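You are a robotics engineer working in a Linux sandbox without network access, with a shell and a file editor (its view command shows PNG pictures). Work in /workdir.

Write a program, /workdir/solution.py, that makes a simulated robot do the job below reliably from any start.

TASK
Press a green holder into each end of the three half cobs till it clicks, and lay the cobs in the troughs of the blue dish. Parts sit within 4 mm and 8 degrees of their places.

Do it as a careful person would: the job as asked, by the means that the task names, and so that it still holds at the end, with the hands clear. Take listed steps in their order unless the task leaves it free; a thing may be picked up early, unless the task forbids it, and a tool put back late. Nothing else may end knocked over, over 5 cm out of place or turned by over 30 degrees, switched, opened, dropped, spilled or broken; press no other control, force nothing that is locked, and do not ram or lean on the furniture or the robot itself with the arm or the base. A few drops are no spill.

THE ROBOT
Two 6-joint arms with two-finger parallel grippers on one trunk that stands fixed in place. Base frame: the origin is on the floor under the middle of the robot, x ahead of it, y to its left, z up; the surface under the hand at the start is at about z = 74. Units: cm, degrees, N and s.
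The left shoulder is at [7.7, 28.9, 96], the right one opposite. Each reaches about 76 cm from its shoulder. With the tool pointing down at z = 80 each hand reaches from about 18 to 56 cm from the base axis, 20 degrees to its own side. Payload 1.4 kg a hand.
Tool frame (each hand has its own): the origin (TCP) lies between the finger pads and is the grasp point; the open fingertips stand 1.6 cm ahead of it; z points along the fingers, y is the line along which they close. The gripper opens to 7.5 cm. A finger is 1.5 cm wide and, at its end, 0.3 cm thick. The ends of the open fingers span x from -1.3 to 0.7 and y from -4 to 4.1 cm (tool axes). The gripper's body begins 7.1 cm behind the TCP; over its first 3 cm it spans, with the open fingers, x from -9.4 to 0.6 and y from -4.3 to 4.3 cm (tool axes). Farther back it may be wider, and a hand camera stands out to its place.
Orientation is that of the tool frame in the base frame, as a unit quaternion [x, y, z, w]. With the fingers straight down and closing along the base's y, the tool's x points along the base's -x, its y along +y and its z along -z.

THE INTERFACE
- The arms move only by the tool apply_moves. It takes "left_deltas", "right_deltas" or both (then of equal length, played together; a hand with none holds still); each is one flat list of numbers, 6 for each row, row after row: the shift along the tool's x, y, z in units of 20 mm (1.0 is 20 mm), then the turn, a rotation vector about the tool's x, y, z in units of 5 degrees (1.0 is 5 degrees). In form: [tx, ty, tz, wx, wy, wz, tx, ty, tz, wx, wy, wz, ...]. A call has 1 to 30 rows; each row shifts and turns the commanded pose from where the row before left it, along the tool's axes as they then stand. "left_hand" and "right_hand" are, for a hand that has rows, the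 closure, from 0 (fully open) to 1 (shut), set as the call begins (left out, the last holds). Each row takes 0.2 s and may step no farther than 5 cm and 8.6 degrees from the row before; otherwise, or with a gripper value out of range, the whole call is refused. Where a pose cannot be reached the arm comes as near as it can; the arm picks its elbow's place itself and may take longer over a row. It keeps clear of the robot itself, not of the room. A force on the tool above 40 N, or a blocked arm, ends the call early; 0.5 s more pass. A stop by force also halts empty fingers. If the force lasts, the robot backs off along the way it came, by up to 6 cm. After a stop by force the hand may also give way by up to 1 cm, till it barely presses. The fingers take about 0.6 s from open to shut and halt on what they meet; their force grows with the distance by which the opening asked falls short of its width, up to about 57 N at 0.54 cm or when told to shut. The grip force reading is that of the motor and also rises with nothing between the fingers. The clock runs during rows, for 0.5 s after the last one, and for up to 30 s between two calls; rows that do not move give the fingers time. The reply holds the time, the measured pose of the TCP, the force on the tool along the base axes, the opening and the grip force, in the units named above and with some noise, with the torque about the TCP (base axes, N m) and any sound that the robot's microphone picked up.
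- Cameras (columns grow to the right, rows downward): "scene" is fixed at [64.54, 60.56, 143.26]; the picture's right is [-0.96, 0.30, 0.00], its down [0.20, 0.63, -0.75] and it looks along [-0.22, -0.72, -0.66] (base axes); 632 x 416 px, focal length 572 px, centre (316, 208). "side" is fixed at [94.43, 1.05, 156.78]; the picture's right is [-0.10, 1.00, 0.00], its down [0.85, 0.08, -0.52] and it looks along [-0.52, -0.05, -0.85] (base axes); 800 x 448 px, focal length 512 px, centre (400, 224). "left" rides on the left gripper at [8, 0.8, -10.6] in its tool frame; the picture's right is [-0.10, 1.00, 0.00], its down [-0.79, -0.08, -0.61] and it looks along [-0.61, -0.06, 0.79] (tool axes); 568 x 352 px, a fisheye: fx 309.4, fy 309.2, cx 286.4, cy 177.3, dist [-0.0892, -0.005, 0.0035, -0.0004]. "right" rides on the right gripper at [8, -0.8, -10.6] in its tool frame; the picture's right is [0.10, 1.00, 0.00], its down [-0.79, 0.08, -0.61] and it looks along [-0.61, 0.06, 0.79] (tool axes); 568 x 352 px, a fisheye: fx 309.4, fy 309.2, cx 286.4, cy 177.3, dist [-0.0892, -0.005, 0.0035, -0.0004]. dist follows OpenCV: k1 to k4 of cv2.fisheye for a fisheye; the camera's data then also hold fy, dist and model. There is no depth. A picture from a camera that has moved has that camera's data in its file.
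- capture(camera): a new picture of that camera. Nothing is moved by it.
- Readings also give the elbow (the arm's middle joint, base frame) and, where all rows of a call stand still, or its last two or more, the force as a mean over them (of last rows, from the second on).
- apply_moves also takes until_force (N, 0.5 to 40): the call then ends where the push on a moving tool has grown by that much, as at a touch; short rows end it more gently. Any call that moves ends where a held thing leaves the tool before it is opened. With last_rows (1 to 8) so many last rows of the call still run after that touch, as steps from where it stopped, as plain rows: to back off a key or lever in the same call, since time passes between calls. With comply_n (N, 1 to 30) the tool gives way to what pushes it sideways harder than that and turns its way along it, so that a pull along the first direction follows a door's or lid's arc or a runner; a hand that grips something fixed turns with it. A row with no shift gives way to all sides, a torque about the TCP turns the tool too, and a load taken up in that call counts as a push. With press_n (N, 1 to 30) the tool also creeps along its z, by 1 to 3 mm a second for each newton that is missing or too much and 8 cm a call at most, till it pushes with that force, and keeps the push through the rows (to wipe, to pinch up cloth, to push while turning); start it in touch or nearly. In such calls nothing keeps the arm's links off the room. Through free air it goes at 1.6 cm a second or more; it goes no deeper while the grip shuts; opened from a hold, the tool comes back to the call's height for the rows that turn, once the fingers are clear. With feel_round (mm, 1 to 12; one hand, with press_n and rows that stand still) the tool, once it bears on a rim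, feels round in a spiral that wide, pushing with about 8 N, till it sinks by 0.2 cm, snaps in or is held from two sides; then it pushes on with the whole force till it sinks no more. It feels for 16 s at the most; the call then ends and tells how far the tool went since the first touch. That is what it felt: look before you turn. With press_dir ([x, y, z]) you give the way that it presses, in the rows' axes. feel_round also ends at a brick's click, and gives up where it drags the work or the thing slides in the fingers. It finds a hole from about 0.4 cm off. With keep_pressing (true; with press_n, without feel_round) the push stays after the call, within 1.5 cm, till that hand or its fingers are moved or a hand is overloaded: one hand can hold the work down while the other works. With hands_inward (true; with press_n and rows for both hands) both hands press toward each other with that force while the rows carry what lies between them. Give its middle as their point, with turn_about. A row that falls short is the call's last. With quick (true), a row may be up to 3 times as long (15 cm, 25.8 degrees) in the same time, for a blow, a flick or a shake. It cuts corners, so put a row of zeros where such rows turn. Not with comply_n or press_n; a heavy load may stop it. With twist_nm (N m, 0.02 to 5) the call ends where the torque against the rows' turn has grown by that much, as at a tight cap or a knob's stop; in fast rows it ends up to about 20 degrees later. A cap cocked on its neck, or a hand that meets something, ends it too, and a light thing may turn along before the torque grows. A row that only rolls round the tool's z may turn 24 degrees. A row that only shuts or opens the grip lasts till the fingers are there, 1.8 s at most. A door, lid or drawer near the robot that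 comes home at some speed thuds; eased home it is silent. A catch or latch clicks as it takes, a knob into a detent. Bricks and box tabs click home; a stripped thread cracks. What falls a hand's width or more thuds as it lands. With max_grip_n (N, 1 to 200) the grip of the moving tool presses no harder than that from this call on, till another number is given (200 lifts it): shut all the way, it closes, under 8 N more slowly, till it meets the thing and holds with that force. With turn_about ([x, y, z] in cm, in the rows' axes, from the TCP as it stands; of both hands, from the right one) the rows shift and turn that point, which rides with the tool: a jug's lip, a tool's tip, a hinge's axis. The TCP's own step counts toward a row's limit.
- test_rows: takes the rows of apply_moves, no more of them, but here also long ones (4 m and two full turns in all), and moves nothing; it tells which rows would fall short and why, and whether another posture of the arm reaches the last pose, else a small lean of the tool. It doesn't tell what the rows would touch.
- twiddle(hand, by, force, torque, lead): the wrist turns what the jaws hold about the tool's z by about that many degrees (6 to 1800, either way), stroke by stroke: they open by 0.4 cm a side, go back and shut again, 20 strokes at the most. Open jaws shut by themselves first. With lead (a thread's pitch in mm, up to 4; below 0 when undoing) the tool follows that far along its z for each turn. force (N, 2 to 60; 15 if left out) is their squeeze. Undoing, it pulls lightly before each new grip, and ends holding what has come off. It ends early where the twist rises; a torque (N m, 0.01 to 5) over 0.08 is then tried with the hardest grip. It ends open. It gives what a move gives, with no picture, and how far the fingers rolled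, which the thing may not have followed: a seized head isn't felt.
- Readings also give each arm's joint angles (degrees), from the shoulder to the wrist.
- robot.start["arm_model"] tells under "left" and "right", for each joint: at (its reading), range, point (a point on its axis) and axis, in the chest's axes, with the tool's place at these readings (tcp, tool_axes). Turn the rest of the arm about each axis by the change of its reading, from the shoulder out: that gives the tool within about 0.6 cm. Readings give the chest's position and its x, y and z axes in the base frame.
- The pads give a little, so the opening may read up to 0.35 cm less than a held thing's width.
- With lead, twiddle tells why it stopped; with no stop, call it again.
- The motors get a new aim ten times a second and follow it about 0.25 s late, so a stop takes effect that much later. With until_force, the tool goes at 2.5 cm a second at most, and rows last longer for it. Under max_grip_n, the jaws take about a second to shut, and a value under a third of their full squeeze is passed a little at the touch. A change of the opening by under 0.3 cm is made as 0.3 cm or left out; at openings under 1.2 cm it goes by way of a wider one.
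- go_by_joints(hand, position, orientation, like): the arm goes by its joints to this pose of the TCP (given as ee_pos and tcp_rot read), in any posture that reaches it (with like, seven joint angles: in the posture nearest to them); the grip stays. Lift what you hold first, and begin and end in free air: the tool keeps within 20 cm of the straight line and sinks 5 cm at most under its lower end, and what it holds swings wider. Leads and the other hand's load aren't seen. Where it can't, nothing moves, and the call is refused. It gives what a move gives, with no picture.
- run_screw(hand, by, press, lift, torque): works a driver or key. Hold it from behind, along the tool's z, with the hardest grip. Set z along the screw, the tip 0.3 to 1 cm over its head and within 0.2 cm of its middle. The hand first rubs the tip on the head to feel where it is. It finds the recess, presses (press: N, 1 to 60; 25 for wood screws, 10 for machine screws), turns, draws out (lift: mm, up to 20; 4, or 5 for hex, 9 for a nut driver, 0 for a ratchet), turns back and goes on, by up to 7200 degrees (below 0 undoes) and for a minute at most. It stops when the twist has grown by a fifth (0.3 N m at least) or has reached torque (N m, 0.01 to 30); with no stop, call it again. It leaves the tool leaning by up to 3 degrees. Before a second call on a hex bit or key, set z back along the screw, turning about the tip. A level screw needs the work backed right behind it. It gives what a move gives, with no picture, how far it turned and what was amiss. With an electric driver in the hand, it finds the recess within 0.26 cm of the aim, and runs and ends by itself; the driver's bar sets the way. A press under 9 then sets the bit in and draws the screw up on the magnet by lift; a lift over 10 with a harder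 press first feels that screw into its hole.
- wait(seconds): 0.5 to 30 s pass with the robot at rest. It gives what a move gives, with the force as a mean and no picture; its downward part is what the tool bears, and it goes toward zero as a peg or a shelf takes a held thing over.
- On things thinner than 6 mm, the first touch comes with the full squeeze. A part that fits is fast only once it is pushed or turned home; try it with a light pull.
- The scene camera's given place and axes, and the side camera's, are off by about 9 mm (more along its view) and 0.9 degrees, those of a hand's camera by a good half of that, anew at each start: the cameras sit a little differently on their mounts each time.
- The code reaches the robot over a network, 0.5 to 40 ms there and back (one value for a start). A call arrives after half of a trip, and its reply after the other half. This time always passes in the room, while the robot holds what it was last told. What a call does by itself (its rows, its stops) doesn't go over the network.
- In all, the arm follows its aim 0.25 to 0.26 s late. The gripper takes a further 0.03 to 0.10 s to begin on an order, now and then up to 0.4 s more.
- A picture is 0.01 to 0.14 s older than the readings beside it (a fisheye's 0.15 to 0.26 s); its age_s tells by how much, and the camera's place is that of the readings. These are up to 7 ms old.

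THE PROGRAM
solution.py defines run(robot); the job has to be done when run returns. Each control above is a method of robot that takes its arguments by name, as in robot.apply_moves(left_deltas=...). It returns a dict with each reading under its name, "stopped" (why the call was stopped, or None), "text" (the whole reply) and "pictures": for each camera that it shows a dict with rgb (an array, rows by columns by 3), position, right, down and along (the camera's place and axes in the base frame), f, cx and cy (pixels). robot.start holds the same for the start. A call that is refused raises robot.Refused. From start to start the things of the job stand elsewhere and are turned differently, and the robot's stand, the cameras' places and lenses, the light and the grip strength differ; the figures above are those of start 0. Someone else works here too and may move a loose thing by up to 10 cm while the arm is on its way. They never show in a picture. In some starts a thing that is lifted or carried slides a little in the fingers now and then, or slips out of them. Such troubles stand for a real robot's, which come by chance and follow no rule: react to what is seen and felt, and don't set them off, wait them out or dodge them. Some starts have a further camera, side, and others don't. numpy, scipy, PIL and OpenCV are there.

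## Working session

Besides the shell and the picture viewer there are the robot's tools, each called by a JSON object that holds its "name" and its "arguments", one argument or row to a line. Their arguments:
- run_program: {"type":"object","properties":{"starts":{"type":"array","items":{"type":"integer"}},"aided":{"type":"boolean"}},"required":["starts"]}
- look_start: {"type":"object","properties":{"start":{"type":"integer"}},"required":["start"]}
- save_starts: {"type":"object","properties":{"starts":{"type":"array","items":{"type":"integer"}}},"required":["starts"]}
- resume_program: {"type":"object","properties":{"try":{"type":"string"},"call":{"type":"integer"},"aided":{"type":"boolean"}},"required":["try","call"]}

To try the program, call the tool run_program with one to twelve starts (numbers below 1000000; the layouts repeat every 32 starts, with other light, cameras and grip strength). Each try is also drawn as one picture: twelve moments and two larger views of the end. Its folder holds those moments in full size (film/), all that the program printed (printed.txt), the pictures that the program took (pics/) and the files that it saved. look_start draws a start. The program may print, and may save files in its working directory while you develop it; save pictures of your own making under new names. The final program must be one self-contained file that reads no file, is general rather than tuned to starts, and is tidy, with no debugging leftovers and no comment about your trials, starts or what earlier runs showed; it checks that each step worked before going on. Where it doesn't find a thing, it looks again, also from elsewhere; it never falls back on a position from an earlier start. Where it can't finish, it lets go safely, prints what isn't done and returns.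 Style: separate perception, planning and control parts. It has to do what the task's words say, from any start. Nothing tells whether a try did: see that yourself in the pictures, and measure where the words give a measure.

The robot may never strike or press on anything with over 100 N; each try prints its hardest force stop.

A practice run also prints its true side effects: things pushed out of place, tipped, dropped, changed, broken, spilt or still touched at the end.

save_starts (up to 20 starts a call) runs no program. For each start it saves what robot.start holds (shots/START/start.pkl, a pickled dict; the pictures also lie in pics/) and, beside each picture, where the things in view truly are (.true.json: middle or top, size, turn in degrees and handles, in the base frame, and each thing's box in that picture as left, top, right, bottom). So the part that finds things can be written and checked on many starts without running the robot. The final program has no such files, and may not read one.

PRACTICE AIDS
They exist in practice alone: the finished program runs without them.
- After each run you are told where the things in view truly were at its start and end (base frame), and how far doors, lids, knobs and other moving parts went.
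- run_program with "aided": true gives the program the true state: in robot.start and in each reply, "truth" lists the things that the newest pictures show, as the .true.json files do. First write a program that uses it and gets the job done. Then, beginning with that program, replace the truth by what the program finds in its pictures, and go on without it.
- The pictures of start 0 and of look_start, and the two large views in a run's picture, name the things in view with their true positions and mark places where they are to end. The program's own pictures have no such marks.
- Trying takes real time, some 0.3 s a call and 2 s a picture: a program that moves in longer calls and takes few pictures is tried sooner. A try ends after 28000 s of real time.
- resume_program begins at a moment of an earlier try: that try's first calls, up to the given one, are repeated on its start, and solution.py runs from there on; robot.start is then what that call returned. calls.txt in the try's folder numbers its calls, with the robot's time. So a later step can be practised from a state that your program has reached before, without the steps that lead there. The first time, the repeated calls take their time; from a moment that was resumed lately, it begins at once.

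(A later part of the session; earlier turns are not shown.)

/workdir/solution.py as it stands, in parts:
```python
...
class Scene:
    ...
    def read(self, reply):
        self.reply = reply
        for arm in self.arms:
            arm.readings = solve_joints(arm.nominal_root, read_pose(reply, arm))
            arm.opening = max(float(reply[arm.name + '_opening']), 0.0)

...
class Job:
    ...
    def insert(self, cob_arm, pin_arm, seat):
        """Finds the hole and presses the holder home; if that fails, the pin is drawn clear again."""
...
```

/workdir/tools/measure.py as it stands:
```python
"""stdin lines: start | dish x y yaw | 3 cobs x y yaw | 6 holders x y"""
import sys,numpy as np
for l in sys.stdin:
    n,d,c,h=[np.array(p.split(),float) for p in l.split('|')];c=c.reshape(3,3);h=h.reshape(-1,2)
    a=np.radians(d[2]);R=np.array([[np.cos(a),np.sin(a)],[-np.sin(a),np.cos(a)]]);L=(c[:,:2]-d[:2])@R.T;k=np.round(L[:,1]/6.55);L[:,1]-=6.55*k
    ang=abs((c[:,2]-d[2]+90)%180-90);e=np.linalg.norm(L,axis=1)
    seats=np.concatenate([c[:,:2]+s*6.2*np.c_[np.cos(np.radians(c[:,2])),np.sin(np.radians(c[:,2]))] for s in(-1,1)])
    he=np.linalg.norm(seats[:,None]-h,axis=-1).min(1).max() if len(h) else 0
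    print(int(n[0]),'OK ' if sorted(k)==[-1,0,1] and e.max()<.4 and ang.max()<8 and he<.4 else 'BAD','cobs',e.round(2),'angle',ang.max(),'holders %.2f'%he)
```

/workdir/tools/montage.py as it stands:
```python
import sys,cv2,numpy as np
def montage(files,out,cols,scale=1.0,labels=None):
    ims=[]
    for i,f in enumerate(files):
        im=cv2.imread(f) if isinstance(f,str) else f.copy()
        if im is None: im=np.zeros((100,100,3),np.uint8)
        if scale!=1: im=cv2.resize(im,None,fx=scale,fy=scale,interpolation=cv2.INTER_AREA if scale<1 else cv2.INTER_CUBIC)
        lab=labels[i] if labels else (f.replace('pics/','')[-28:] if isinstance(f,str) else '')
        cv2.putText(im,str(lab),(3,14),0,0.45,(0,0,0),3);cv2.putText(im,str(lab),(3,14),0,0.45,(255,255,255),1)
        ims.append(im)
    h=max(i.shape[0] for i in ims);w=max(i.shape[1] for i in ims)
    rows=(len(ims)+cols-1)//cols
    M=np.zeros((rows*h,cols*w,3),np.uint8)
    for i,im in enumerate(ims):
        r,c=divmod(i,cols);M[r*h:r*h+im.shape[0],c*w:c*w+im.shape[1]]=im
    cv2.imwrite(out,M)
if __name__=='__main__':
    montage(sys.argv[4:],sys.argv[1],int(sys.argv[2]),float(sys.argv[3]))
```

{"name": "run_program", "arguments": {
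  "starts": [3072,3073,3074,3075,3076,3077,3078,3079,3080,3081,3082,3083],
  "aided": false
}}

```text
start 3072: the program ran to its end; ended at 809 s after 502 calls; force stops 0; side effects: none; picture: runs/046_start3072/film.png
truly, at the start (base frame, cm): corn dish middle [52.3, -9.2, 75.0], turned -138.0 degrees; half corn cob middle [54.2, 15.4, 76.2], turned -163.0 degrees; half corn cob middle [39.1, -0.3, 76.2], turned -131.0 degrees; half corn cob middle [29.1, -11.1, 76.2], turned -72.0 degrees; corn holder middle [46.5, 7.9, 74.9], turned -121.0 degrees; corn holder middle [63.3, 2.4, 74.9], turned -92.0 degrees; corn holder middle [74.4, -1.6, 74.9], turned -121.0 degrees; corn holder middle [44.9, -20.5, 74.9], turned -25.0 degrees; corn holder middle [36.4, -27.7, 74.9], turned 5.0 degrees; corn holder middle [40.0, -32.0, 74.9], turned 56.0 degrees; crooked bamboo piece middle [19.6, -27.5, 75.0], turned -45.0 degrees; zigzag bamboo piece middle [27.8, -37.0, 75.0], turned -133.0 degrees; tee bamboo piece middle [17.0, -39.3, 75.0], turned -47.0 degrees; thick bamboo piece middle [25.1, -47.4, 75.0], turned 41.0 degrees; leaflet middle [66.6, -29.2, 87.3], turned -137.0 degrees
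truly, at the end (base frame, cm): corn dish middle [52.3, -9.2, 75.0], turned -138.0 degrees; half corn cob middle [47.7, -4.4, 77.0], turned -138.0 degrees; half corn cob middle [56.7, -14.2, 76.9], turned -138.0 degrees; half corn cob middle [52.2, -9.3, 76.9], turned -138.0 degrees; corn holder middle [52.1, -18.4, 76.9], turned -48.0 degrees; corn holder middle [61.3, -10.0, 76.9], turned -48.0 degrees; corn holder middle [43.2, -8.5, 77.0], turned 132.0 degrees; corn holder middle [56.8, -5.1, 76.9], turned -48.0 degrees; corn holder middle [47.6, -13.5, 76.9], turned -48.0 degrees; corn holder middle [52.3, -0.2, 77.0], turned -48.0 degrees; zigzag bamboo piece middle [27.8, -37.0, 75.0], turned -133.0 degrees; crooked bamboo piece middle [19.6, -27.5, 75.0], turned -45.0 degrees; tee bamboo piece middle [17.0, -39.3, 75.0], turned -47.0 degrees; thick bamboo piece middle [25.1, -47.4, 75.0], turned 41.0 degrees; leaflet middle [66.6, -29.2, 87.3], turned -137.0 degrees; iron frame middle [11.0, -54.8, 74.9], turned -135.0 degrees
Trouble: out of reach, approached as far as the arm can: row 7 (row 7: the arm would meet the other arm; short by 0.4 cm and 1.0 degrees)
Done.

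start 3073: the program ran to its end; ended at 885 s after 554 calls; force stops 0; side effects: none; picture: runs/046_start3073/film.png
truly, at the start (base frame, cm): corn dish middle [55.8, -0.6, 75.0], turned -127.0 degrees; half corn cob middle [57.4, 22.5, 76.2], turned 30.0 degrees; half corn cob middle [41.5, 10.3, 76.2], turned -135.0 degrees; half corn cob middle [34.6, -4.5, 76.2], turned 35.0 degrees; corn holder middle [62.1, 16.6, 74.9], turned -108.0 degrees; corn holder middle [65.8, 9.1, 74.9], turned -34.0 degrees; corn holder middle [75.7, 10.2, 74.9], turned -176.0 degrees; corn holder middle [50.9, -13.3, 74.9], turned -53.0 degrees; corn holder middle [33.8, -14.3, 74.9], turned 53.0 degrees; corn holder middle [41.3, -10.5, 74.9], turned 55.0 degrees; crooked bamboo piece middle [23.1, -16.9, 75.0], turned -45.0 degrees; zigzag bamboo piece middle [31.3, -26.4, 75.0], turned -133.0 degrees; tee bamboo piece middle [20.5, -28.7, 75.0], turned -47.0 degrees; hooked bamboo piece middle [14.0, -20.4, 75.0], turned -131.0 degrees; thick bamboo piece middle [28.6, -36.8, 75.0], turned 41.0 degrees; iron frame middle [14.5, -44.2, 74.9], turned -135.0 degrees
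truly, at the end (base frame, cm): corn dish middle [60.3, 1.6, 75.0], turned -127.0 degrees; half corn cob middle [60.3, 1.7, 76.9], turned -127.0 degrees; half corn cob middle [54.8, 5.5, 76.9], turned -127.0 degrees; half corn cob middle [65.6, -2.4, 76.9], turned 53.0 degrees; corn holder middle [51.1, 0.5, 76.9], turned -37.0 degrees; corn holder middle [58.6, 10.4, 76.9], turned 143.0 degrees; corn holder middle [69.3, 2.6, 76.9], turned 143.0 degrees; corn holder middle [64.0, 6.7, 76.9], turned -37.0 degrees; corn holder middle [61.9, -7.3, 76.9], turned -37.0 degrees; corn holder middle [56.5, -3.2, 76.9], turned 143.0 degrees; zigzag bamboo piece middle [31.3, -26.4, 75.0], turned -133.0 degrees; thick bamboo piece middle [28.6, -36.8, 75.0], turned 41.0 degrees; tee bamboo piece middle [20.5, -28.7, 75.0], turned -47.0 degrees; crooked bamboo piece middle [23.1, -16.9, 75.0], turned -45.0 degrees; hooked bamboo piece middle [14.0, -20.4, 75.0], turned -131.0 degrees; leaflet middle [30.2, -59.9, 87.3], turned -135.0 degrees
Trouble: stopped in row 5 (right hand): the held thing left the tool; the commanded pose is now the measured one
Trouble: stopped in row 8 (right hand): the held thing left the tool; the commanded pose is now the measured one
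Done.

start 3074: the program ran to its end; ended at 863 s after 529 calls; force stops 0; side effects: none; picture: runs/046_start3074/film.png
truly, at the start (base frame, cm): corn dish middle [51.8, -11.7, 75.0], turned -135.0 degrees; half corn cob middle [56.2, 13.9, 76.2], turned 91.0 degrees; half corn cob middle [42.4, 2.9, 76.2], turned -113.0 degrees; half corn cob middle [30.6, -9.3, 76.2], turned 49.0 degrees; corn holder middle [65.8, 6.0, 74.9], turned -114.0 degrees; corn holder middle [59.6, -1.4, 74.9], turned -65.0 degrees; corn holder middle [72.3, -1.8, 74.9], turned -144.0 degrees; corn holder middle [37.1, -15.9, 74.9], turned -24.0 degrees; corn holder middle [32.9, -28.9, 74.9], turned 45.0 degrees; corn holder middle [45.6, -28.0, 74.9], turned 52.0 degrees; crooked bamboo piece middle [19.6, -27.5, 75.0], turned -45.0 degrees; zigzag bamboo piece middle [27.8, -37.0, 75.0], turned -133.0 degrees; tee bamboo piece middle [17.0, -39.3, 75.0], turned -47.0 degrees; leaflet middle [69.4, -26.1, 87.3], turned -135.0 degrees; thick bamboo piece middle [25.1, -47.4, 75.0], turned 41.0 degrees
truly, at the end (base frame, cm): corn dish middle [51.8, -11.7, 75.0], turned -135.0 degrees; half corn cob middle [47.1, -7.1, 77.0], turned -135.0 degrees; half corn cob middle [56.5, -16.4, 76.9], turned -135.0 degrees; half corn cob middle [51.6, -11.8, 76.9], turned 46.0 degrees; corn holder middle [47.3, -16.2, 76.9], turned -44.0 degrees; corn holder middle [60.8, -11.9, 76.9], turned -45.0 degrees; corn holder middle [56.0, -7.4, 76.9], turned -44.0 degrees; corn holder middle [52.1, -20.8, 76.9], turned -45.0 degrees; corn holder middle [51.5, -2.7, 76.9], turned -45.0 degrees; corn holder middle [42.7, -11.5, 76.9], turned -45.0 degrees; zigzag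 bamboo piece middle [27.8, -37.0, 75.0], turned -133.0 degrees; crooked bamboo piece middle [19.6, -27.5, 75.0], turned -45.0 degrees; tee bamboo piece middle [17.0, -39.3, 75.0], turned -47.0 degrees; thick bamboo piece middle [25.1, -47.4, 75.0], turned 41.0 degrees; hooked bamboo piece middle [10.5, -31.0, 75.0], turned -131.0 degrees; leaflet middle [69.4, -26.1, 87.3], turned -135.0 degrees
Trouble: stopped in row 9 (right hand): the held thing left the tool; the commanded pose is now the measured one
Done.

start 3075: the program ran to its end; ended at 1002 s after 603 calls; force stops 0; side effects: none; picture: runs/046_start3075/film.png
truly, at the start (base frame, cm): corn dish middle [53.3, -4.4, 75.0], turned -134.0 degrees; half corn cob middle [58.2, 24.1, 76.2], turned 0.0 degrees; half corn cob middle [47.1, 13.5, 76.2], turned -138.0 degrees; half corn cob middle [27.8, -4.3, 76.2], turned -152.0 degrees; corn holder middle [68.7, 15.1, 74.9], turned -114.0 degrees; corn holder middle [64.7, 0.5, 74.9], turned -59.0 degrees; corn holder middle [68.7, 7.1, 74.9], turned -158.0 degrees; corn holder middle [43.9, -9.3, 74.9], turned -43.0 degrees; corn holder middle [33.6, -18.0, 74.9], turned 35.0 degrees; corn holder middle [38.9, -22.8, 74.9], turned 91.0 degrees; leaflet middle [26.6, -63.4, 87.3], turned -135.0 degrees; thick bamboo piece middle [25.1, -40.4, 75.0], turned 41.0 degrees; zigzag bamboo piece middle [27.8, -29.9, 75.0], turned -133.0 degrees; tee bamboo piece middle [17.0, -32.2, 75.0], turned -47.0 degrees; iron frame middle [11.0, -47.7, 74.9], turned -135.0 degrees; crooked bamboo piece middle [19.6, -20.4, 75.0], turned -45.0 degrees
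truly, at the end (base frame, cm): corn dish middle [53.3, -4.4, 75.0], turned -134.0 degrees; half corn cob middle [53.1, -4.5, 76.9], turned 46.0 degrees; half corn cob middle [58.0, -8.9, 76.9], turned -134.0 degrees; half corn cob middle [48.6, 0.3, 77.0], turned 47.0 degrees; corn holder middle [44.4, -4.2, 77.0], turned 138.0 degrees; corn holder middle [48.9, -9.0, 76.9], turned -44.0 degrees; corn holder middle [57.4, 0.0, 76.9], turned 136.0 degrees; corn holder middle [62.3, -4.4, 76.9], turned -44.0 degrees; corn holder middle [52.9, 4.8, 77.0], turned -44.0 degrees; corn holder middle [53.7, -13.4, 76.9], turned -44.0 degrees; zigzag bamboo piece middle [27.8, -29.9, 75.0], turned -133.0 degrees; thick bamboo piece middle [25.1, -40.4, 75.0], turned 41.0 degrees; crooked bamboo piece middle [19.6, -20.4, 75.0], turned -45.0 degrees; tee bamboo piece middle [17.0, -32.2, 75.0], turned -47.0 degrees; leaflet middle [26.6, -63.4, 87.3], turned -135.0 degrees; iron frame middle [11.0, -47.7, 74.9], turned -135.0 degrees
Trouble: stopped in row 6 (left hand): the held thing left the tool; the commanded pose is now the measured one
Trouble: stopped in row 6 (left hand): the held thing left the tool; the commanded pose is now the measured one
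Done.

start 3076: the program ran to its end; ended at 815 s after 479 calls; force stops 0; side effects: none; picture: runs/046_start3076/film.png
truly, at the start (base frame, cm): corn dish middle [54.1, -2.0, 75.0], turned -136.0 degrees; half corn cob middle [57.1, 21.9, 76.2], turned -178.0 degrees; half corn cob middle [43.0, 10.9, 76.2], turned -141.0 degrees; half corn cob middle [26.0, -9.6, 76.2], turned 129.0 degrees; corn holder middle [68.5, 14.3, 74.9], turned -124.0 degrees; corn holder middle [64.5, 9.1, 74.9], turned -53.0 degrees; corn holder middle [72.1, 6.6, 74.9], turned -139.0 degrees; corn holder middle [37.5, -10.8, 74.9], turned -21.0 degrees; corn holder middle [37.6, -22.4, 74.9], turned 43.0 degrees; corn holder middle [47.0, -19.0, 74.9], turned 74.0 degrees; crooked bamboo piece middle [19.6, -20.4, 75.0], turned -45.0 degrees; zigzag bamboo piece middle [27.8, -29.9, 75.0], turned -133.0 degrees; tee bamboo piece middle [17.0, -32.2, 75.0], turned -47.0 degrees; hooked bamboo piece middle [10.5, -23.9, 75.0], turned -131.0 degrees; thick bamboo piece middle [25.1, -40.4, 75.0], turned 41.0 degrees; leaflet middle [67.5, -21.4, 87.3], turned -137.0 degrees
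truly, at the end (base frame, cm): corn dish middle [54.1, -2.0, 75.0], turned -136.0 degrees; half corn cob middle [49.5, 2.7, 76.9], turned -135.0 degrees; half corn cob middle [58.6, -7.0, 76.9], turned -136.0 degrees; half corn cob middle [54.0, -2.0, 77.0], turned 44.0 degrees; corn holder middle [63.1, -2.6, 76.9], turned -46.0 degrees; corn holder middle [54.1, -11.3, 76.9], turned -46.0 degrees; corn holder middle [58.5, 2.3, 76.9], turned -46.0 degrees; corn holder middle [49.6, -6.4, 76.9], turned -46.0 degrees; corn holder middle [53.9, 7.1, 76.9], turned -45.0 degrees; corn holder middle [45.1, -1.6, 76.9], turned 135.0 degrees; zigzag bamboo piece middle [27.8, -29.9, 75.0], turned -133.0 degrees; thick bamboo piece middle [25.1, -40.4, 75.0], turned 41.0 degrees; crooked bamboo piece middle [19.6, -20.4, 75.0], turned -45.0 degrees; tee bamboo piece middle [17.0, -32.2, 75.0], turned -47.0 degrees; hooked bamboo piece middle [10.5, -23.9, 75.0], turned -131.0 degrees; leaflet middle [26.6, -63.4, 87.3], turned -135.0 degrees
Done.

start 3077: the program ran to its end; ended at 890 s after 547 calls; force stops 0; side effects: none; picture: runs/046_start3077/film.png
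truly, at the start (base frame, cm): corn dish middle [56.8, -1.6, 75.0], turned -135.0 degrees; half corn cob middle [57.8, 24.0, 76.2], turned 46.0 degrees; half corn cob middle [45.0, 14.7, 76.2], turned -129.0 degrees; half corn cob middle [29.2, -3.7, 76.2], turned -49.0 degrees; corn holder middle [68.0, 19.1, 74.9], turned -119.0 degrees; corn holder middle [65.4, 7.6, 74.9], turned -62.0 degrees; corn holder middle [75.6, 14.2, 74.9], turned -148.0 degrees; corn holder middle [42.1, -7.7, 74.9], turned -14.0 degrees; corn holder middle [33.7, -15.8, 74.9], turned 24.0 degrees; corn holder middle [45.1, -21.8, 74.9], turned 66.0 degrees; crooked bamboo piece middle [23.1, -16.9, 75.0], turned -45.0 degrees; zigzag bamboo piece middle [31.3, -26.4, 75.0], turned -133.0 degrees; tee bamboo piece middle [20.5, -28.7, 75.0], turned -47.0 degrees; hooked bamboo piece middle [14.0, -20.4, 75.0], turned -131.0 degrees; thick bamboo piece middle [28.6, -36.8, 75.0], turned 41.0 degrees; iron frame middle [14.5, -44.2, 74.9], turned -135.0 degrees
truly, at the end (base frame, cm): corn dish middle [56.8, -1.6, 75.0], turned -135.0 degrees; half corn cob middle [56.8, -1.6, 76.9], turned -136.0 degrees; half corn cob middle [52.0, 3.0, 77.0], turned -135.0 degrees; half corn cob middle [61.3, -6.5, 76.9], turned -135.0 degrees; corn holder middle [65.7, -2.1, 76.9], turned -45.0 degrees; corn holder middle [47.6, -1.3, 77.0], turned 135.0 degrees; corn holder middle [52.3, -5.9, 76.9], turned -46.0 degrees; corn holder middle [56.9, -10.9, 76.9], turned -45.0 degrees; corn holder middle [61.3, 2.7, 76.9], turned -46.0 degrees; corn holder middle [56.4, 7.4, 77.0], turned -45.0 degrees; zigzag bamboo piece middle [31.3, -26.4, 75.0], turned -133.0 degrees; thick bamboo piece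 middle [28.6, -36.8, 75.0], turned 41.0 degrees; tee bamboo piece middle [20.5, -28.7, 75.0], turned -47.0 degrees; crooked bamboo piece middle [23.1, -16.9, 75.0], turned -45.0 degrees; hooked bamboo piece middle [14.0, -20.4, 75.0], turned -131.0 degrees; leaflet middle [30.2, -59.9, 87.3], turned -135.0 degrees
Done.

start 3078: the program ran to its end; ended at 825 s after 501 calls; force stops 0; side effects: none; picture: runs/046_start3078/film.png
truly, at the start (base frame, cm): corn dish middle [54.2, -10.1, 75.0], turned -128.0 degrees; half corn cob middle [54.2, 14.4, 76.2], turned 117.0 degrees; half corn cob middle [39.8, -0.8, 76.2], turned -138.0 degrees; half corn cob middle [30.2, -9.5, 76.2], turned -99.0 degrees; corn holder middle [65.4, 5.5, 74.9], turned -123.0 degrees; corn holder middle [59.5, 0.4, 74.9], turned -42.0 degrees; corn holder middle [71.9, 3.3, 74.9], turned -165.0 degrees; corn holder middle [42.8, -16.3, 74.9], turned -38.0 degrees; corn holder middle [31.5, -26.6, 74.9], turned -4.0 degrees; corn holder middle [40.9, -30.3, 74.9], turned 51.0 degrees; crooked bamboo piece middle [19.6, -27.5, 75.0], turned -45.0 degrees; zigzag bamboo piece middle [27.8, -37.0, 75.0], turned -133.0 degrees; tee bamboo piece middle [17.0, -39.3, 75.0], turned -47.0 degrees; thick bamboo piece middle [25.1, -47.4, 75.0], turned 41.0 degrees; leaflet middle [69.1, -28.1, 87.3], turned -135.0 degrees
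truly, at the end (base frame, cm): corn dish middle [54.2, -10.1, 75.0], turned -128.0 degrees; half corn cob middle [48.9, -6.2, 76.9], turned -128.0 degrees; half corn cob middle [59.4, -14.2, 76.9], turned -128.0 degrees; half corn cob middle [54.1, -10.2, 76.9], turned -128.0 degrees; corn holder middle [55.6, -19.1, 76.9], turned -38.0 degrees; corn holder middle [57.9, -5.3, 76.9], turned -38.0 degrees; corn holder middle [63.2, -9.3, 76.9], turned 142.0 degrees; corn holder middle [50.3, -15.1, 76.9], turned -38.0 degrees; corn holder middle [52.7, -1.3, 76.9], turned -38.0 degrees; corn holder middle [45.1, -11.1, 76.9], turned -38.0 degrees; zigzag bamboo piece middle [27.8, -37.0, 75.0], turned -133.0 degrees; crooked bamboo piece middle [19.6, -27.5, 75.0], turned -45.0 degrees; tee bamboo piece middle [17.0, -39.3, 75.0], turned -47.0 degrees; thick bamboo piece middle [25.1, -47.4, 75.0], turned 41.0 degrees; leaflet middle [69.1, -28.1, 87.3], turned -135.0 degrees; iron frame middle [11.0, -54.8, 74.9], turned -135.0 degrees
Trouble: stopped in row 4 (left hand): the held thing left the tool; the commanded pose is now the measured one
Done.

start 3079: the program ran to its end; ended at 741 s after 452 calls; force stops 0; side effects: none; picture: runs/046_start3079/film.png
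truly, at the start (base frame, cm): corn dish middle [53.3, -1.4, 75.0], turned -126.0 degrees; half corn cob middle [56.1, 24.7, 76.2], turned 39.0 degrees; half corn cob middle [37.3, 8.0, 76.2], turned -126.0 degrees; half corn cob middle [28.7, -4.8, 76.2], turned -94.0 degrees; corn holder middle [63.4, 14.4, 74.9], turned -93.0 degrees; corn holder middle [62.1, 7.0, 74.9], turned -60.0 degrees; corn holder middle [68.2, 9.8, 74.9], turned -133.0 degrees; corn holder middle [37.5, -10.9, 74.9], turned -13.0 degrees; corn holder middle [47.2, -14.5, 74.9], turned 1.0 degrees; corn holder middle [37.5, -22.7, 74.9], turned 78.0 degrees; crooked bamboo piece middle [19.6, -20.4, 75.0], turned -45.0 degrees; zigzag bamboo piece middle [27.8, -29.9, 75.0], turned -133.0 degrees; tee bamboo piece middle [17.0, -32.2, 75.0], turned -47.0 degrees; thick bamboo piece middle [25.1, -40.4, 75.0], turned 41.0 degrees; leaflet middle [66.3, -22.3, 87.3], turned -134.0 degrees
truly, at the end (base frame, cm): corn dish middle [53.3, -1.4, 75.0], turned -126.0 degrees; half corn cob middle [48.1, 2.4, 76.9], turned 54.0 degrees; half corn cob middle [58.5, -5.4, 77.0], turned -126.0 degrees; half corn cob middle [53.3, -1.4, 77.0], turned -127.0 degrees; corn holder middle [49.6, -6.3, 77.0], turned -37.0 degrees; corn holder middle [57.1, 3.6, 77.0], turned 143.0 degrees; corn holder middle [44.4, -2.6, 76.9], turned 144.0 degrees; corn holder middle [54.8, -10.4, 76.9], turned -36.0 degrees; corn holder middle [51.7, 7.4, 76.9], turned -36.0 degrees; corn holder middle [62.2, -0.4, 76.9], turned 144.0 degrees; zigzag bamboo piece middle [27.8, -29.9, 75.0], turned -133.0 degrees; thick bamboo piece middle [25.1, -40.4, 75.0], turned 41.0 degrees; tee bamboo piece middle [17.0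, -32.2, 75.0], turned -47.0 degrees; crooked bamboo piece middle [19.6, -20.4, 75.0], turned -45.0 degrees; leaflet middle [26.6, -63.4, 87.3], turned -135.0 degrees; iron frame middle [11.0, -47.7, 74.9], turned -135.0 degrees
Done.

start 3080: the program ran to its end; ended at 761 s after 471 calls; force stops 0; side effects: none; picture: runs/046_start3080/film.png
truly, at the start (base frame, cm): corn dish middle [53.2, -5.2, 75.0], turned -135.0 degrees; half corn cob middle [53.7, 13.7, 76.2], turned 125.0 degrees; half corn cob middle [41.6, 6.7, 76.2], turned -148.0 degrees; half corn cob middle [28.9, -6.5, 76.2], turned -41.0 degrees; corn holder middle [60.0, 20.1, 74.9], turned -135.0 degrees; corn holder middle [61.9, 3.8, 74.9], turned -49.0 degrees; corn holder middle [68.2, 11.2, 74.9], turned -134.0 degrees; corn holder middle [41.1, -13.6, 74.9], turned -31.0 degrees; corn holder middle [27.4, -14.6, 74.9], turned -2.0 degrees; corn holder middle [44.8, -24.4, 74.9], turned 62.0 degrees; crooked bamboo piece middle [19.6, -20.4, 75.0], turned -45.0 degrees; zigzag bamboo piece middle [27.8, -29.9, 75.0], turned -133.0 degrees; tee bamboo piece middle [17.0, -32.2, 75.0], turned -47.0 degrees; thick bamboo piece middle [25.1, -40.4, 75.0], turned 41.0 degrees; leaflet middle [68.0, -21.7, 87.3], turned -135.0 degrees
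truly, at the end (base frame, cm): corn dish middle [53.2, -5.2, 75.0], turned -135.0 degrees; half corn cob middle [48.5, -0.4, 77.0], turned -135.0 degrees; half corn cob middle [53.2, -5.1, 76.9], turned -135.0 degrees; half corn cob middle [57.9, -9.9, 77.0], turned -135.0 degrees; corn holder middle [57.6, -0.7, 76.9], turned -45.0 degrees; corn holder middle [53.5, -14.3, 77.0], turned -45.0 degrees; corn holder middle [44.1, -4.8, 77.0], turned 135.0 degrees; corn holder middle [62.3, -5.5, 77.0], turned -45.0 degrees; corn holder middle [48.8, -9.4, 76.9], turned -45.0 degrees; corn holder middle [52.9, 4.0, 77.0], turned 135.0 degrees; zigzag bamboo piece middle [27.8, -29.9, 75.0], turned -133.0 degrees; thick bamboo piece middle [25.1, -40.4, 75.0], turned 41.0 degrees; crooked bamboo piece middle [19.6, -20.4, 75.0], turned -45.0 degrees; tee bamboo piece middle [17.0, -32.2, 75.0], turned -47.0 degrees; leaflet middle [26.6, -63.4, 87.3], turned -135.0 degrees; iron frame middle [11.0, -47.7, 74.9], turned -135.0 degrees
Done.

start 3081: the program ran to its end; ended at 810 s after 508 calls; force stops 0; side effects: none; picture: runs/046_start3081/film.png
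truly, at the start (base frame, cm): corn dish middle [56.1, -1.9, 75.0], turned -131.0 degrees; half corn cob middle [54.3, 21.8, 76.2], turned -164.0 degrees; half corn cob middle [43.1, 11.1, 76.2], turned -138.0 degrees; half corn cob middle [32.1, -5.3, 76.2], turned 45.0 degrees; corn holder middle [61.4, 17.4, 74.9], turned -113.0 degrees; corn holder middle [69.8, 0.3, 74.9], turned -54.0 degrees; corn holder middle [69.7, 15.7, 74.9], turned -158.0 degrees; corn holder middle [44.0, -9.3, 74.9], turned -21.0 degrees; corn holder middle [36.2, -12.8, 74.9], turned 50.0 degrees; corn holder middle [42.3, -19.3, 74.9], turned 85.0 degrees; leaflet middle [30.2, -59.9, 87.3], turned -135.0 degrees; thick bamboo piece middle [28.6, -36.8, 75.0], turned 41.0 degrees; iron frame middle [14.5, -44.2, 74.9], turned -135.0 degrees; zigzag bamboo piece middle [31.3, -26.4, 75.0], turned -133.0 degrees; tee bamboo piece middle [20.5, -28.7, 75.0], turned -47.0 degrees; long bamboo piece middle [8.7, -29.6, 75.0], turned -132.0 degrees
truly, at the end (base frame, cm): corn dish middle [56.1, -1.9, 75.0], turned -131.0 degrees; half corn cob middle [51.1, 2.6, 77.0], turned -131.0 degrees; half corn cob middle [61.0, -6.3, 76.9], turned -130.0 degrees; half corn cob middle [56.0, -1.8, 76.9], turned 50.0 degrees; corn holder middle [55.1, 7.3, 76.9], turned -41.0 degrees; corn holder middle [57.0, -11.0, 76.9], turned -40.0 degrees; corn holder middle [47.0, -2.2, 76.9], turned 139.0 degrees; corn holder middle [60.0, 2.9, 76.9], turned -40.0 degrees; corn holder middle [65.0, -1.5, 76.9], turned 140.0 degrees; corn holder middle [52.0, -6.6, 76.9], turned -40.0 degrees; zigzag bamboo piece middle [31.3, -26.4, 75.0], turned -133.0 degrees; thick bamboo piece middle [28.6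, -36.8, 75.0], turned 41.0 degrees; tee bamboo piece middle [20.5, -28.7, 75.0], turned -47.0 degrees; crooked bamboo piece middle [23.1, -16.9, 75.0], turned -45.0 degrees; hooked bamboo piece middle [14.0, -20.4, 75.0], turned -131.0 degrees; leaflet middle [30.2, -59.9, 87.3], turned -135.0 degrees
Trouble: a holder is not where it was
Done.

start 3082: the program ran to its end; ended at 744 s after 441 calls; force stops 0; side effects: none; picture: runs/046_start3082/film.png
truly, at the start (base frame, cm): corn dish middle [53.4, -2.4, 75.0], turned -132.0 degrees; half corn cob middle [56.3, 22.6, 76.2], turned 88.0 degrees; half corn cob middle [44.5, 10.8, 76.2], turned -132.0 degrees; half corn cob middle [28.1, -11.4, 76.2], turned 144.0 degrees; corn holder middle [60.8, 14.1, 74.9], turned -129.0 degrees; corn holder middle [62.9, 8.0, 74.9], turned -63.0 degrees; corn holder middle [71.3, 11.5, 74.9], turned -129.0 degrees; corn holder middle [37.8, -10.1, 74.9], turned -4.0 degrees; corn holder middle [38.1, -20.2, 74.9], turned 38.0 degrees; corn holder middle [45.1, -23.6, 74.9], turned 54.0 degrees; crooked bamboo piece middle [19.6, -20.4, 75.0], turned -45.0 degrees; zigzag bamboo piece middle [27.8, -29.9, 75.0], turned -133.0 degrees; tee bamboo piece middle [17.0, -32.2, 75.0], turned -47.0 degrees; thick bamboo piece middle [25.1, -40.4, 75.0], turned 41.0 degrees
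truly, at the end (base frame, cm): corn dish middle [53.4, -2.4, 75.0], turned -132.0 degrees; half corn cob middle [48.5, 1.9, 77.0], turned -132.0 degrees; half corn cob middle [58.5, -6.7, 76.9], turned -132.0 degrees; half corn cob middle [53.5, -2.4, 77.0], turned 48.0 degrees; corn holder middle [54.3, -11.4, 76.9], turned -42.0 degrees; corn holder middle [62.6, -2.1, 76.9], turned 138.0 degrees; corn holder middle [57.7, 2.3, 76.9], turned 138.0 degrees; corn holder middle [49.4, -7.0, 76.9], turned -42.0 degrees; corn holder middle [52.7, 6.6, 76.9], turned -42.0 degrees; corn holder middle [44.4, -2.7, 76.9], turned 138.0 degrees; zigzag bamboo piece middle [27.8, -29.9, 75.0], turned -133.0 degrees; thick bamboo piece middle [25.1, -40.4, 75.0], turned 41.0 degrees; tee bamboo piece middle [17.0, -32.2, 75.0], turned -47.0 degrees; crooked bamboo piece middle [19.6, -20.4, 75.0], turned -45.0 degrees; leaflet middle [26.6, -63.4, 87.3], turned -135.0 degrees; iron frame middle [11.0, -47.7, 74.9], turned -135.0 degrees
Done.

start 3083: the program ran to its end; ended at 636 s after 400 calls; force stops 0; side effects: none; picture: runs/046_start3083/film.png
truly, at the start (base frame, cm): corn dish middle [50.0, -8.7, 75.0], turned -133.0 degrees; half corn cob middle [54.8, 15.9, 76.2], turned -127.0 degrees; half corn cob middle [39.3, 7.1, 76.2], turned 66.0 degrees; half corn cob middle [26.5, -3.8, 76.2], turned -118.0 degrees; corn holder middle [45.6, 15.8, 74.9], turned -137.0 degrees; corn holder middle [61.0, -1.0, 74.9], turned -90.0 degrees; corn holder middle [63.0, 9.4, 74.9], turned -153.0 degrees; corn holder middle [31.9, -12.4, 74.9], turned -34.0 degrees; corn holder middle [37.5, -18.1, 74.9], turned 0.0 degrees; corn holder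 middle [43.2, -27.1, 74.9], turned 79.0 degrees; zigzag bamboo piece middle [24.3, -33.4, 75.0], turned -133.0 degrees; crooked bamboo piece middle [16.1, -24.0, 75.0], turned -45.0 degrees; leaflet middle [65.5, -24.5, 87.3], turned -135.0 degrees; tee bamboo piece middle [13.4, -35.8, 75.0], turned -47.0 degrees; thick bamboo piece middle [21.6, -43.9, 75.0], turned 41.0 degrees
truly, at the end (base frame, cm): corn dish middle [44.2, -1.1, 75.0], turned -134.0 degrees; half corn cob middle [39.5, 3.5, 76.9], turned -134.0 degrees; half corn cob middle [48.9, -5.6, 76.9], turned 46.0 degrees; half corn cob middle [44.0, -1.2, 76.9], turned 46.0 degrees; corn holder middle [44.6, -10.1, 76.9], turned -44.0 degrees; corn holder middle [35.2, -1.0, 76.9], turned 136.0 degrees; corn holder middle [53.3, -1.2, 76.9], turned -44.0 degrees; corn holder middle [39.8, -5.7, 76.9], turned 136.0 degrees; corn holder middle [43.8, 8.0, 76.9], turned -43.0 degrees; corn holder middle [48.3, 3.3, 76.9], turned 136.0 degrees; zigzag bamboo piece middle [24.3, -33.4, 75.0], turned -133.0 degrees; crooked bamboo piece middle [16.1, -24.0, 75.0], turned -45.0 degrees; thick bamboo piece middle [21.6, -43.9, 75.0], turned 41.0 degrees; tee bamboo piece middle [13.4, -35.8, 75.0], turned -47.0 degrees; leaflet middle [65.5, -24.5, 87.3], turned -135.0 degrees; iron frame middle [7.4, -51.3, 74.9], turned -135.0 degrees
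Done.
```

```bash
cd /workdir && md5sum solution.py runs/046_start3083/solution.py && python3 tools/measure.py <<'E'
3072|52.3 -9.2 -138|47.7 -4.4 -138 56.7 -14.2 -138 52.2 -9.3 -138|52.1 -18.4 61.3 -10.0 43.2 -8.5 56.8 -5.1 47.6 -13.5 52.3 -0.2
3073|60.3 1.6 -127|60.3 1.7 -127 54.8 5.5 -127 65.6 -2.4 53|51.1 0.5 58.6 10.4 69.3 2.6 64.0 6.7 61.9 -7.3 56.5 -3.2
3074|51.8 -11.7 -135|47.1 -7.1 -135 56.5 -16.4 -135 51.6 -11.8 46|47.3 -16.2 60.8 -11.9 56.0 -7.4 52.1 -20.8 51.5 -2.7 42.7 -11.5
3075|53.3 -4.4 -134|53.1 -4.5 46 58.0 -8.9 -134 48.6 0.3 47|44.4 -4.2 48.9 -9.0 57.4 0.0 62.3 -4.4 52.9 4.8 53.7 -13.4
3076|54.1 -2.0 -136|49.5 2.7 -135 58.6 -7.0 -136 54.0 -2.0 44|63.1 -2.6 54.1 -11.3 58.5 2.3 49.6 -6.4 53.9 7.1 45.1 -1.6
3077|56.8 -1.6 -135|56.8 -1.6 -136 52.0 3.0 -135 61.3 -6.5 -135|65.7 -2.1 47.6 -1.3 52.3 -5.9 56.9 -10.9 61.3 2.7 56.4 7.4
3078|54.2 -10.1 -128|48.9 -6.2 -128 59.4 -14.2 -128 54.1 -10.2 -128|55.6 -19.1 57.9 -5.3 63.2 -9.3 50.3 -15.1 52.7 -1.3 45.1 -11.1
3079|53.3 -1.4 -126|48.1 2.4 54 58.5 -5.4 -126 53.3 -1.4 -127|49.6 -6.3 57.1 3.6 44.4 -2.6 54.8 -10.4 51.7 7.4 62.2 -0.4
3080|53.2 -5.2 -135|48.5 -0.4 -135 53.2 -5.1 -135 57.9 -9.9 -135|57.6 -0.7 53.5 -14.3 44.1 -4.8 62.3 -5.5 48.8 -9.4 52.9 4.0
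3081|56.1 -1.9 -131|51.1 2.6 -131 61.0 -6.3 -130 56.0 -1.8 50|55.1 7.3 57.0 -11.0 47.0 -2.2 60.0 2.9 65.0 -1.5 52.0 -6.6
3082|53.4 -2.4 -132|48.5 1.9 -132 58.5 -6.7 -132 53.5 -2.4 48|54.3 -11.4 62.6 -2.1 57.7 2.3 49.4 -7.0 52.7 6.6 44.4 -2.7
3083|44.2 -1.1 -134|39.5 3.5 -134 48.9 -5.6 46 44.0 -1.2 46|44.6 -10.1 35.2 -1.0 53.3 -1.2 39.8 -5.7 43.8 8.0 48.3 3.3
E
python3 - <<'E'
import glob,cv2,numpy as np,sys,os
sys.path.insert(0,'/workdir/tools')
from montage import montage
F=[];L=[]
for s in(3073,3083):
    fs=sorted(glob.glob(f'/workdir/runs/046_start{s}/pics/*_scene.png'));print(s,[os.path.basename(f)[:3] for f in fs])
    print(open(f'/workdir/runs/046_start{s}/calls.txt').read().split('\n')[:6])
    F+=fs[:3];L+=[f'{s} '+os.path.basename(f) for f in fs[:3]]
montage(F,'/tmp/m.png',3,.65,L)
E
```

```text
80b1da54639424a131f4481cc889294a  solution.py
80b1da54639424a131f4481cc889294a  runs/046_start3083/solution.py
3072 OK  cobs [0.23 0.13 0.14] angle 0.0 holders 0.12
3073 OK  cobs [0.1  0.27 0.09] angle 0.0 holders 0.09
3074 OK  cobs [0.08 0.1  0.22] angle 1.0 holders 0.14
3075 OK  cobs [0.22 0.05 0.15] angle 1.0 holders 0.11
3076 OK  cobs [0.05 0.29 0.1 ] angle 1.0 holders 0.11
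3077 OK  cobs [0.   0.17 0.3 ] angle 1.0 holders 0.09
3078 OK  cobs [0.19 0.08 0.14] angle 0.0 holders 0.02
3079 OK  cobs [0.11 0.18 0.  ] angle 1.0 holders 0.08
3080 OK  cobs [0.18 0.1  0.1 ] angle 0.0 holders 0.09
3081 OK  cobs [0.21 0.11 0.14] angle 1.0 holders 0.13
3082 OK  cobs [0.09 0.25 0.1 ] angle 0.0 holders 0.11
3083 OK  cobs [0.05 0.05 0.22] angle 0.0 holders 0.11
3073 ['000', '003', '043', '118', '164', '179', '284', '404', '575', '581', '602']
['1 2.4 s apply_moves', '2 4.5 s apply_moves', '3 4.5 s capture', '4 4.6 s capture', '5 8.2 s apply_moves', '6 8.2 s capture']
3083 ['000', '003', '042', '152', '158', '279', '420', '441']
['1 2.7 s apply_moves', '2 4.6 s apply_moves', '3 4.6 s capture', '4 4.6 s capture', '5 8.4 s apply_moves', '6 8.4 s capture']
```

View /tmp/m.png

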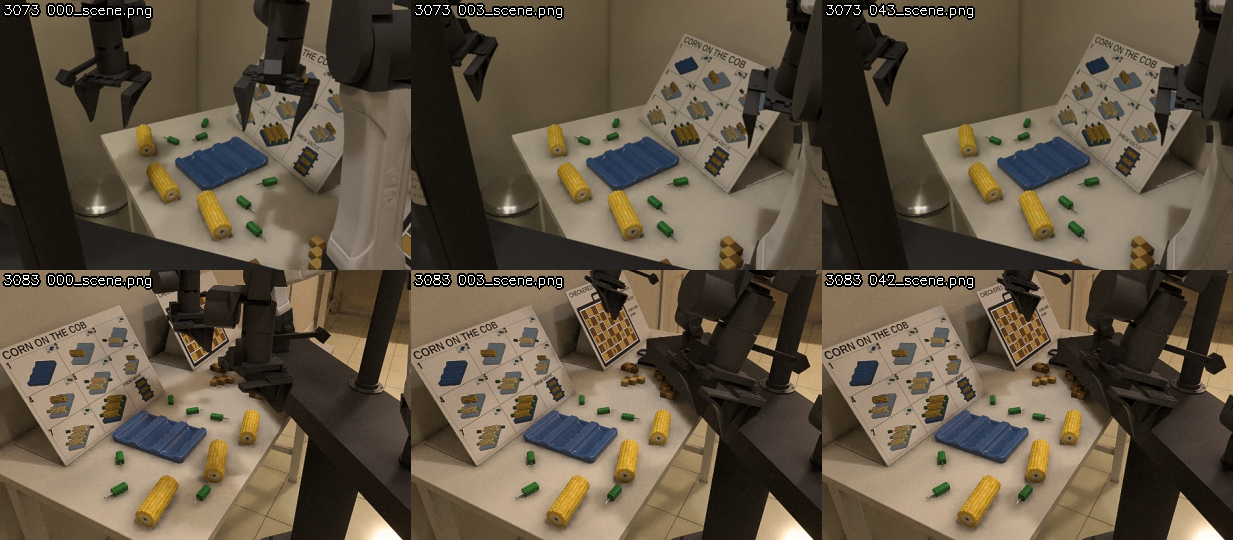

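```bash
cd /workdir && python3 - <<'E'
import glob,cv2,numpy as np,sys,os
sys.path.insert(0,'/workdir/tools')
from montage import montage
F=[];L=[]
for s,ids in((3073,('043','118','179','284')),(3083,('042','152','158','279'))):
    for i in ids:
        F.append(f'/workdir/runs/046_start{s}/pics/{i}_scene.png');L.append(f'{s} {i}')
montage(F,'/tmp/m.png',4,.5,L)
E
for s in 3073 3083; do ls runs/046_start$s/pics/*.png | xargs -n1 basename | sed 's/.png//' | awk -F_ '$1>=40 && $1<=170{printf "%s ",$1 substr($2,1,2)}'; echo; ls runs/046_start$s/film | tr '\n' ' '; echo; done
```

```text
040ri 043sc 045le 048le 050le 052le 055le 082le 085le 115le 116le 117ri 118sc 119si 123le 134le 137le 149ri 158ri 162le 163ri 164sc 165si 168ri 
00_0s.png 01_37s.png 02_94s.png 03_133s.png 04_192s.png 05_247s.png 06_380s.png 07_495s.png 08_587s.png 09_688s.png 10_846s.png 11_885s.png 
040ri 042sc 044ri 047ri 049ri 052ri 054ri 063ri 067le 080ri 081le 083ri 084le 111le 124ri 125le 127ri 128le 150le 151ri 152sc 153si 156ri 157ri 158sc 159si 166ri 169ri 
00_0s.png 01_28s.png 02_74s.png 03_98s.png 04_127s.png 05_182s.png 06_214s.png 07_302s.png 08_377s.png 09_454s.png 10_606s.png 11_636s.png 
```

View /tmp/m.png

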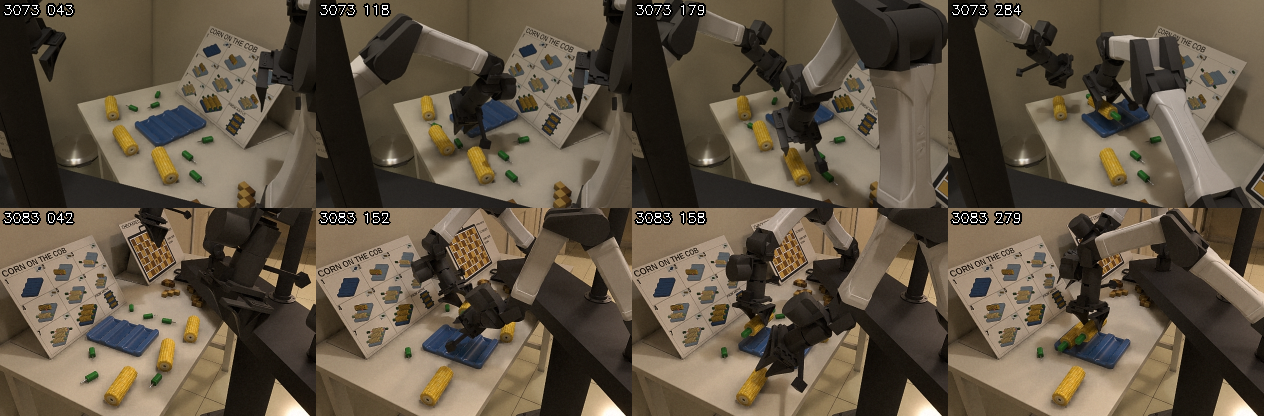

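```bash
cd /workdir && python3 - <<'E'
import glob,sys,os
sys.path.insert(0,'/workdir/tools')
from montage import montage
F=[];L=[]
for s,ids in((3073,('045_left','052_left','055_left','082_left','085_left','115_left')),(3083,('049_right','054_right','063_right','080_right','111_left','124_right'))):
    for i in ids:
        F.append(f'/workdir/runs/046_start{s}/pics/{i}.png');L.append(f'{s} {i}')
for s,ids in((3073,('02_94s','03_133s','04_192s')),(3083,('03_98s','04_127s','05_182s'))):
    for i in ids:
        F.append(f'/workdir/runs/046_start{s}/film/{i}.png');L.append(f'{s} {i}')
import cv2
F=[cv2.resize(cv2.imread(f),(400,250),interpolation=cv2.INTER_AREA) for f in F]
montage(F,'/tmp/m.png',3,1,L)
E
```

```text
(no output)
```

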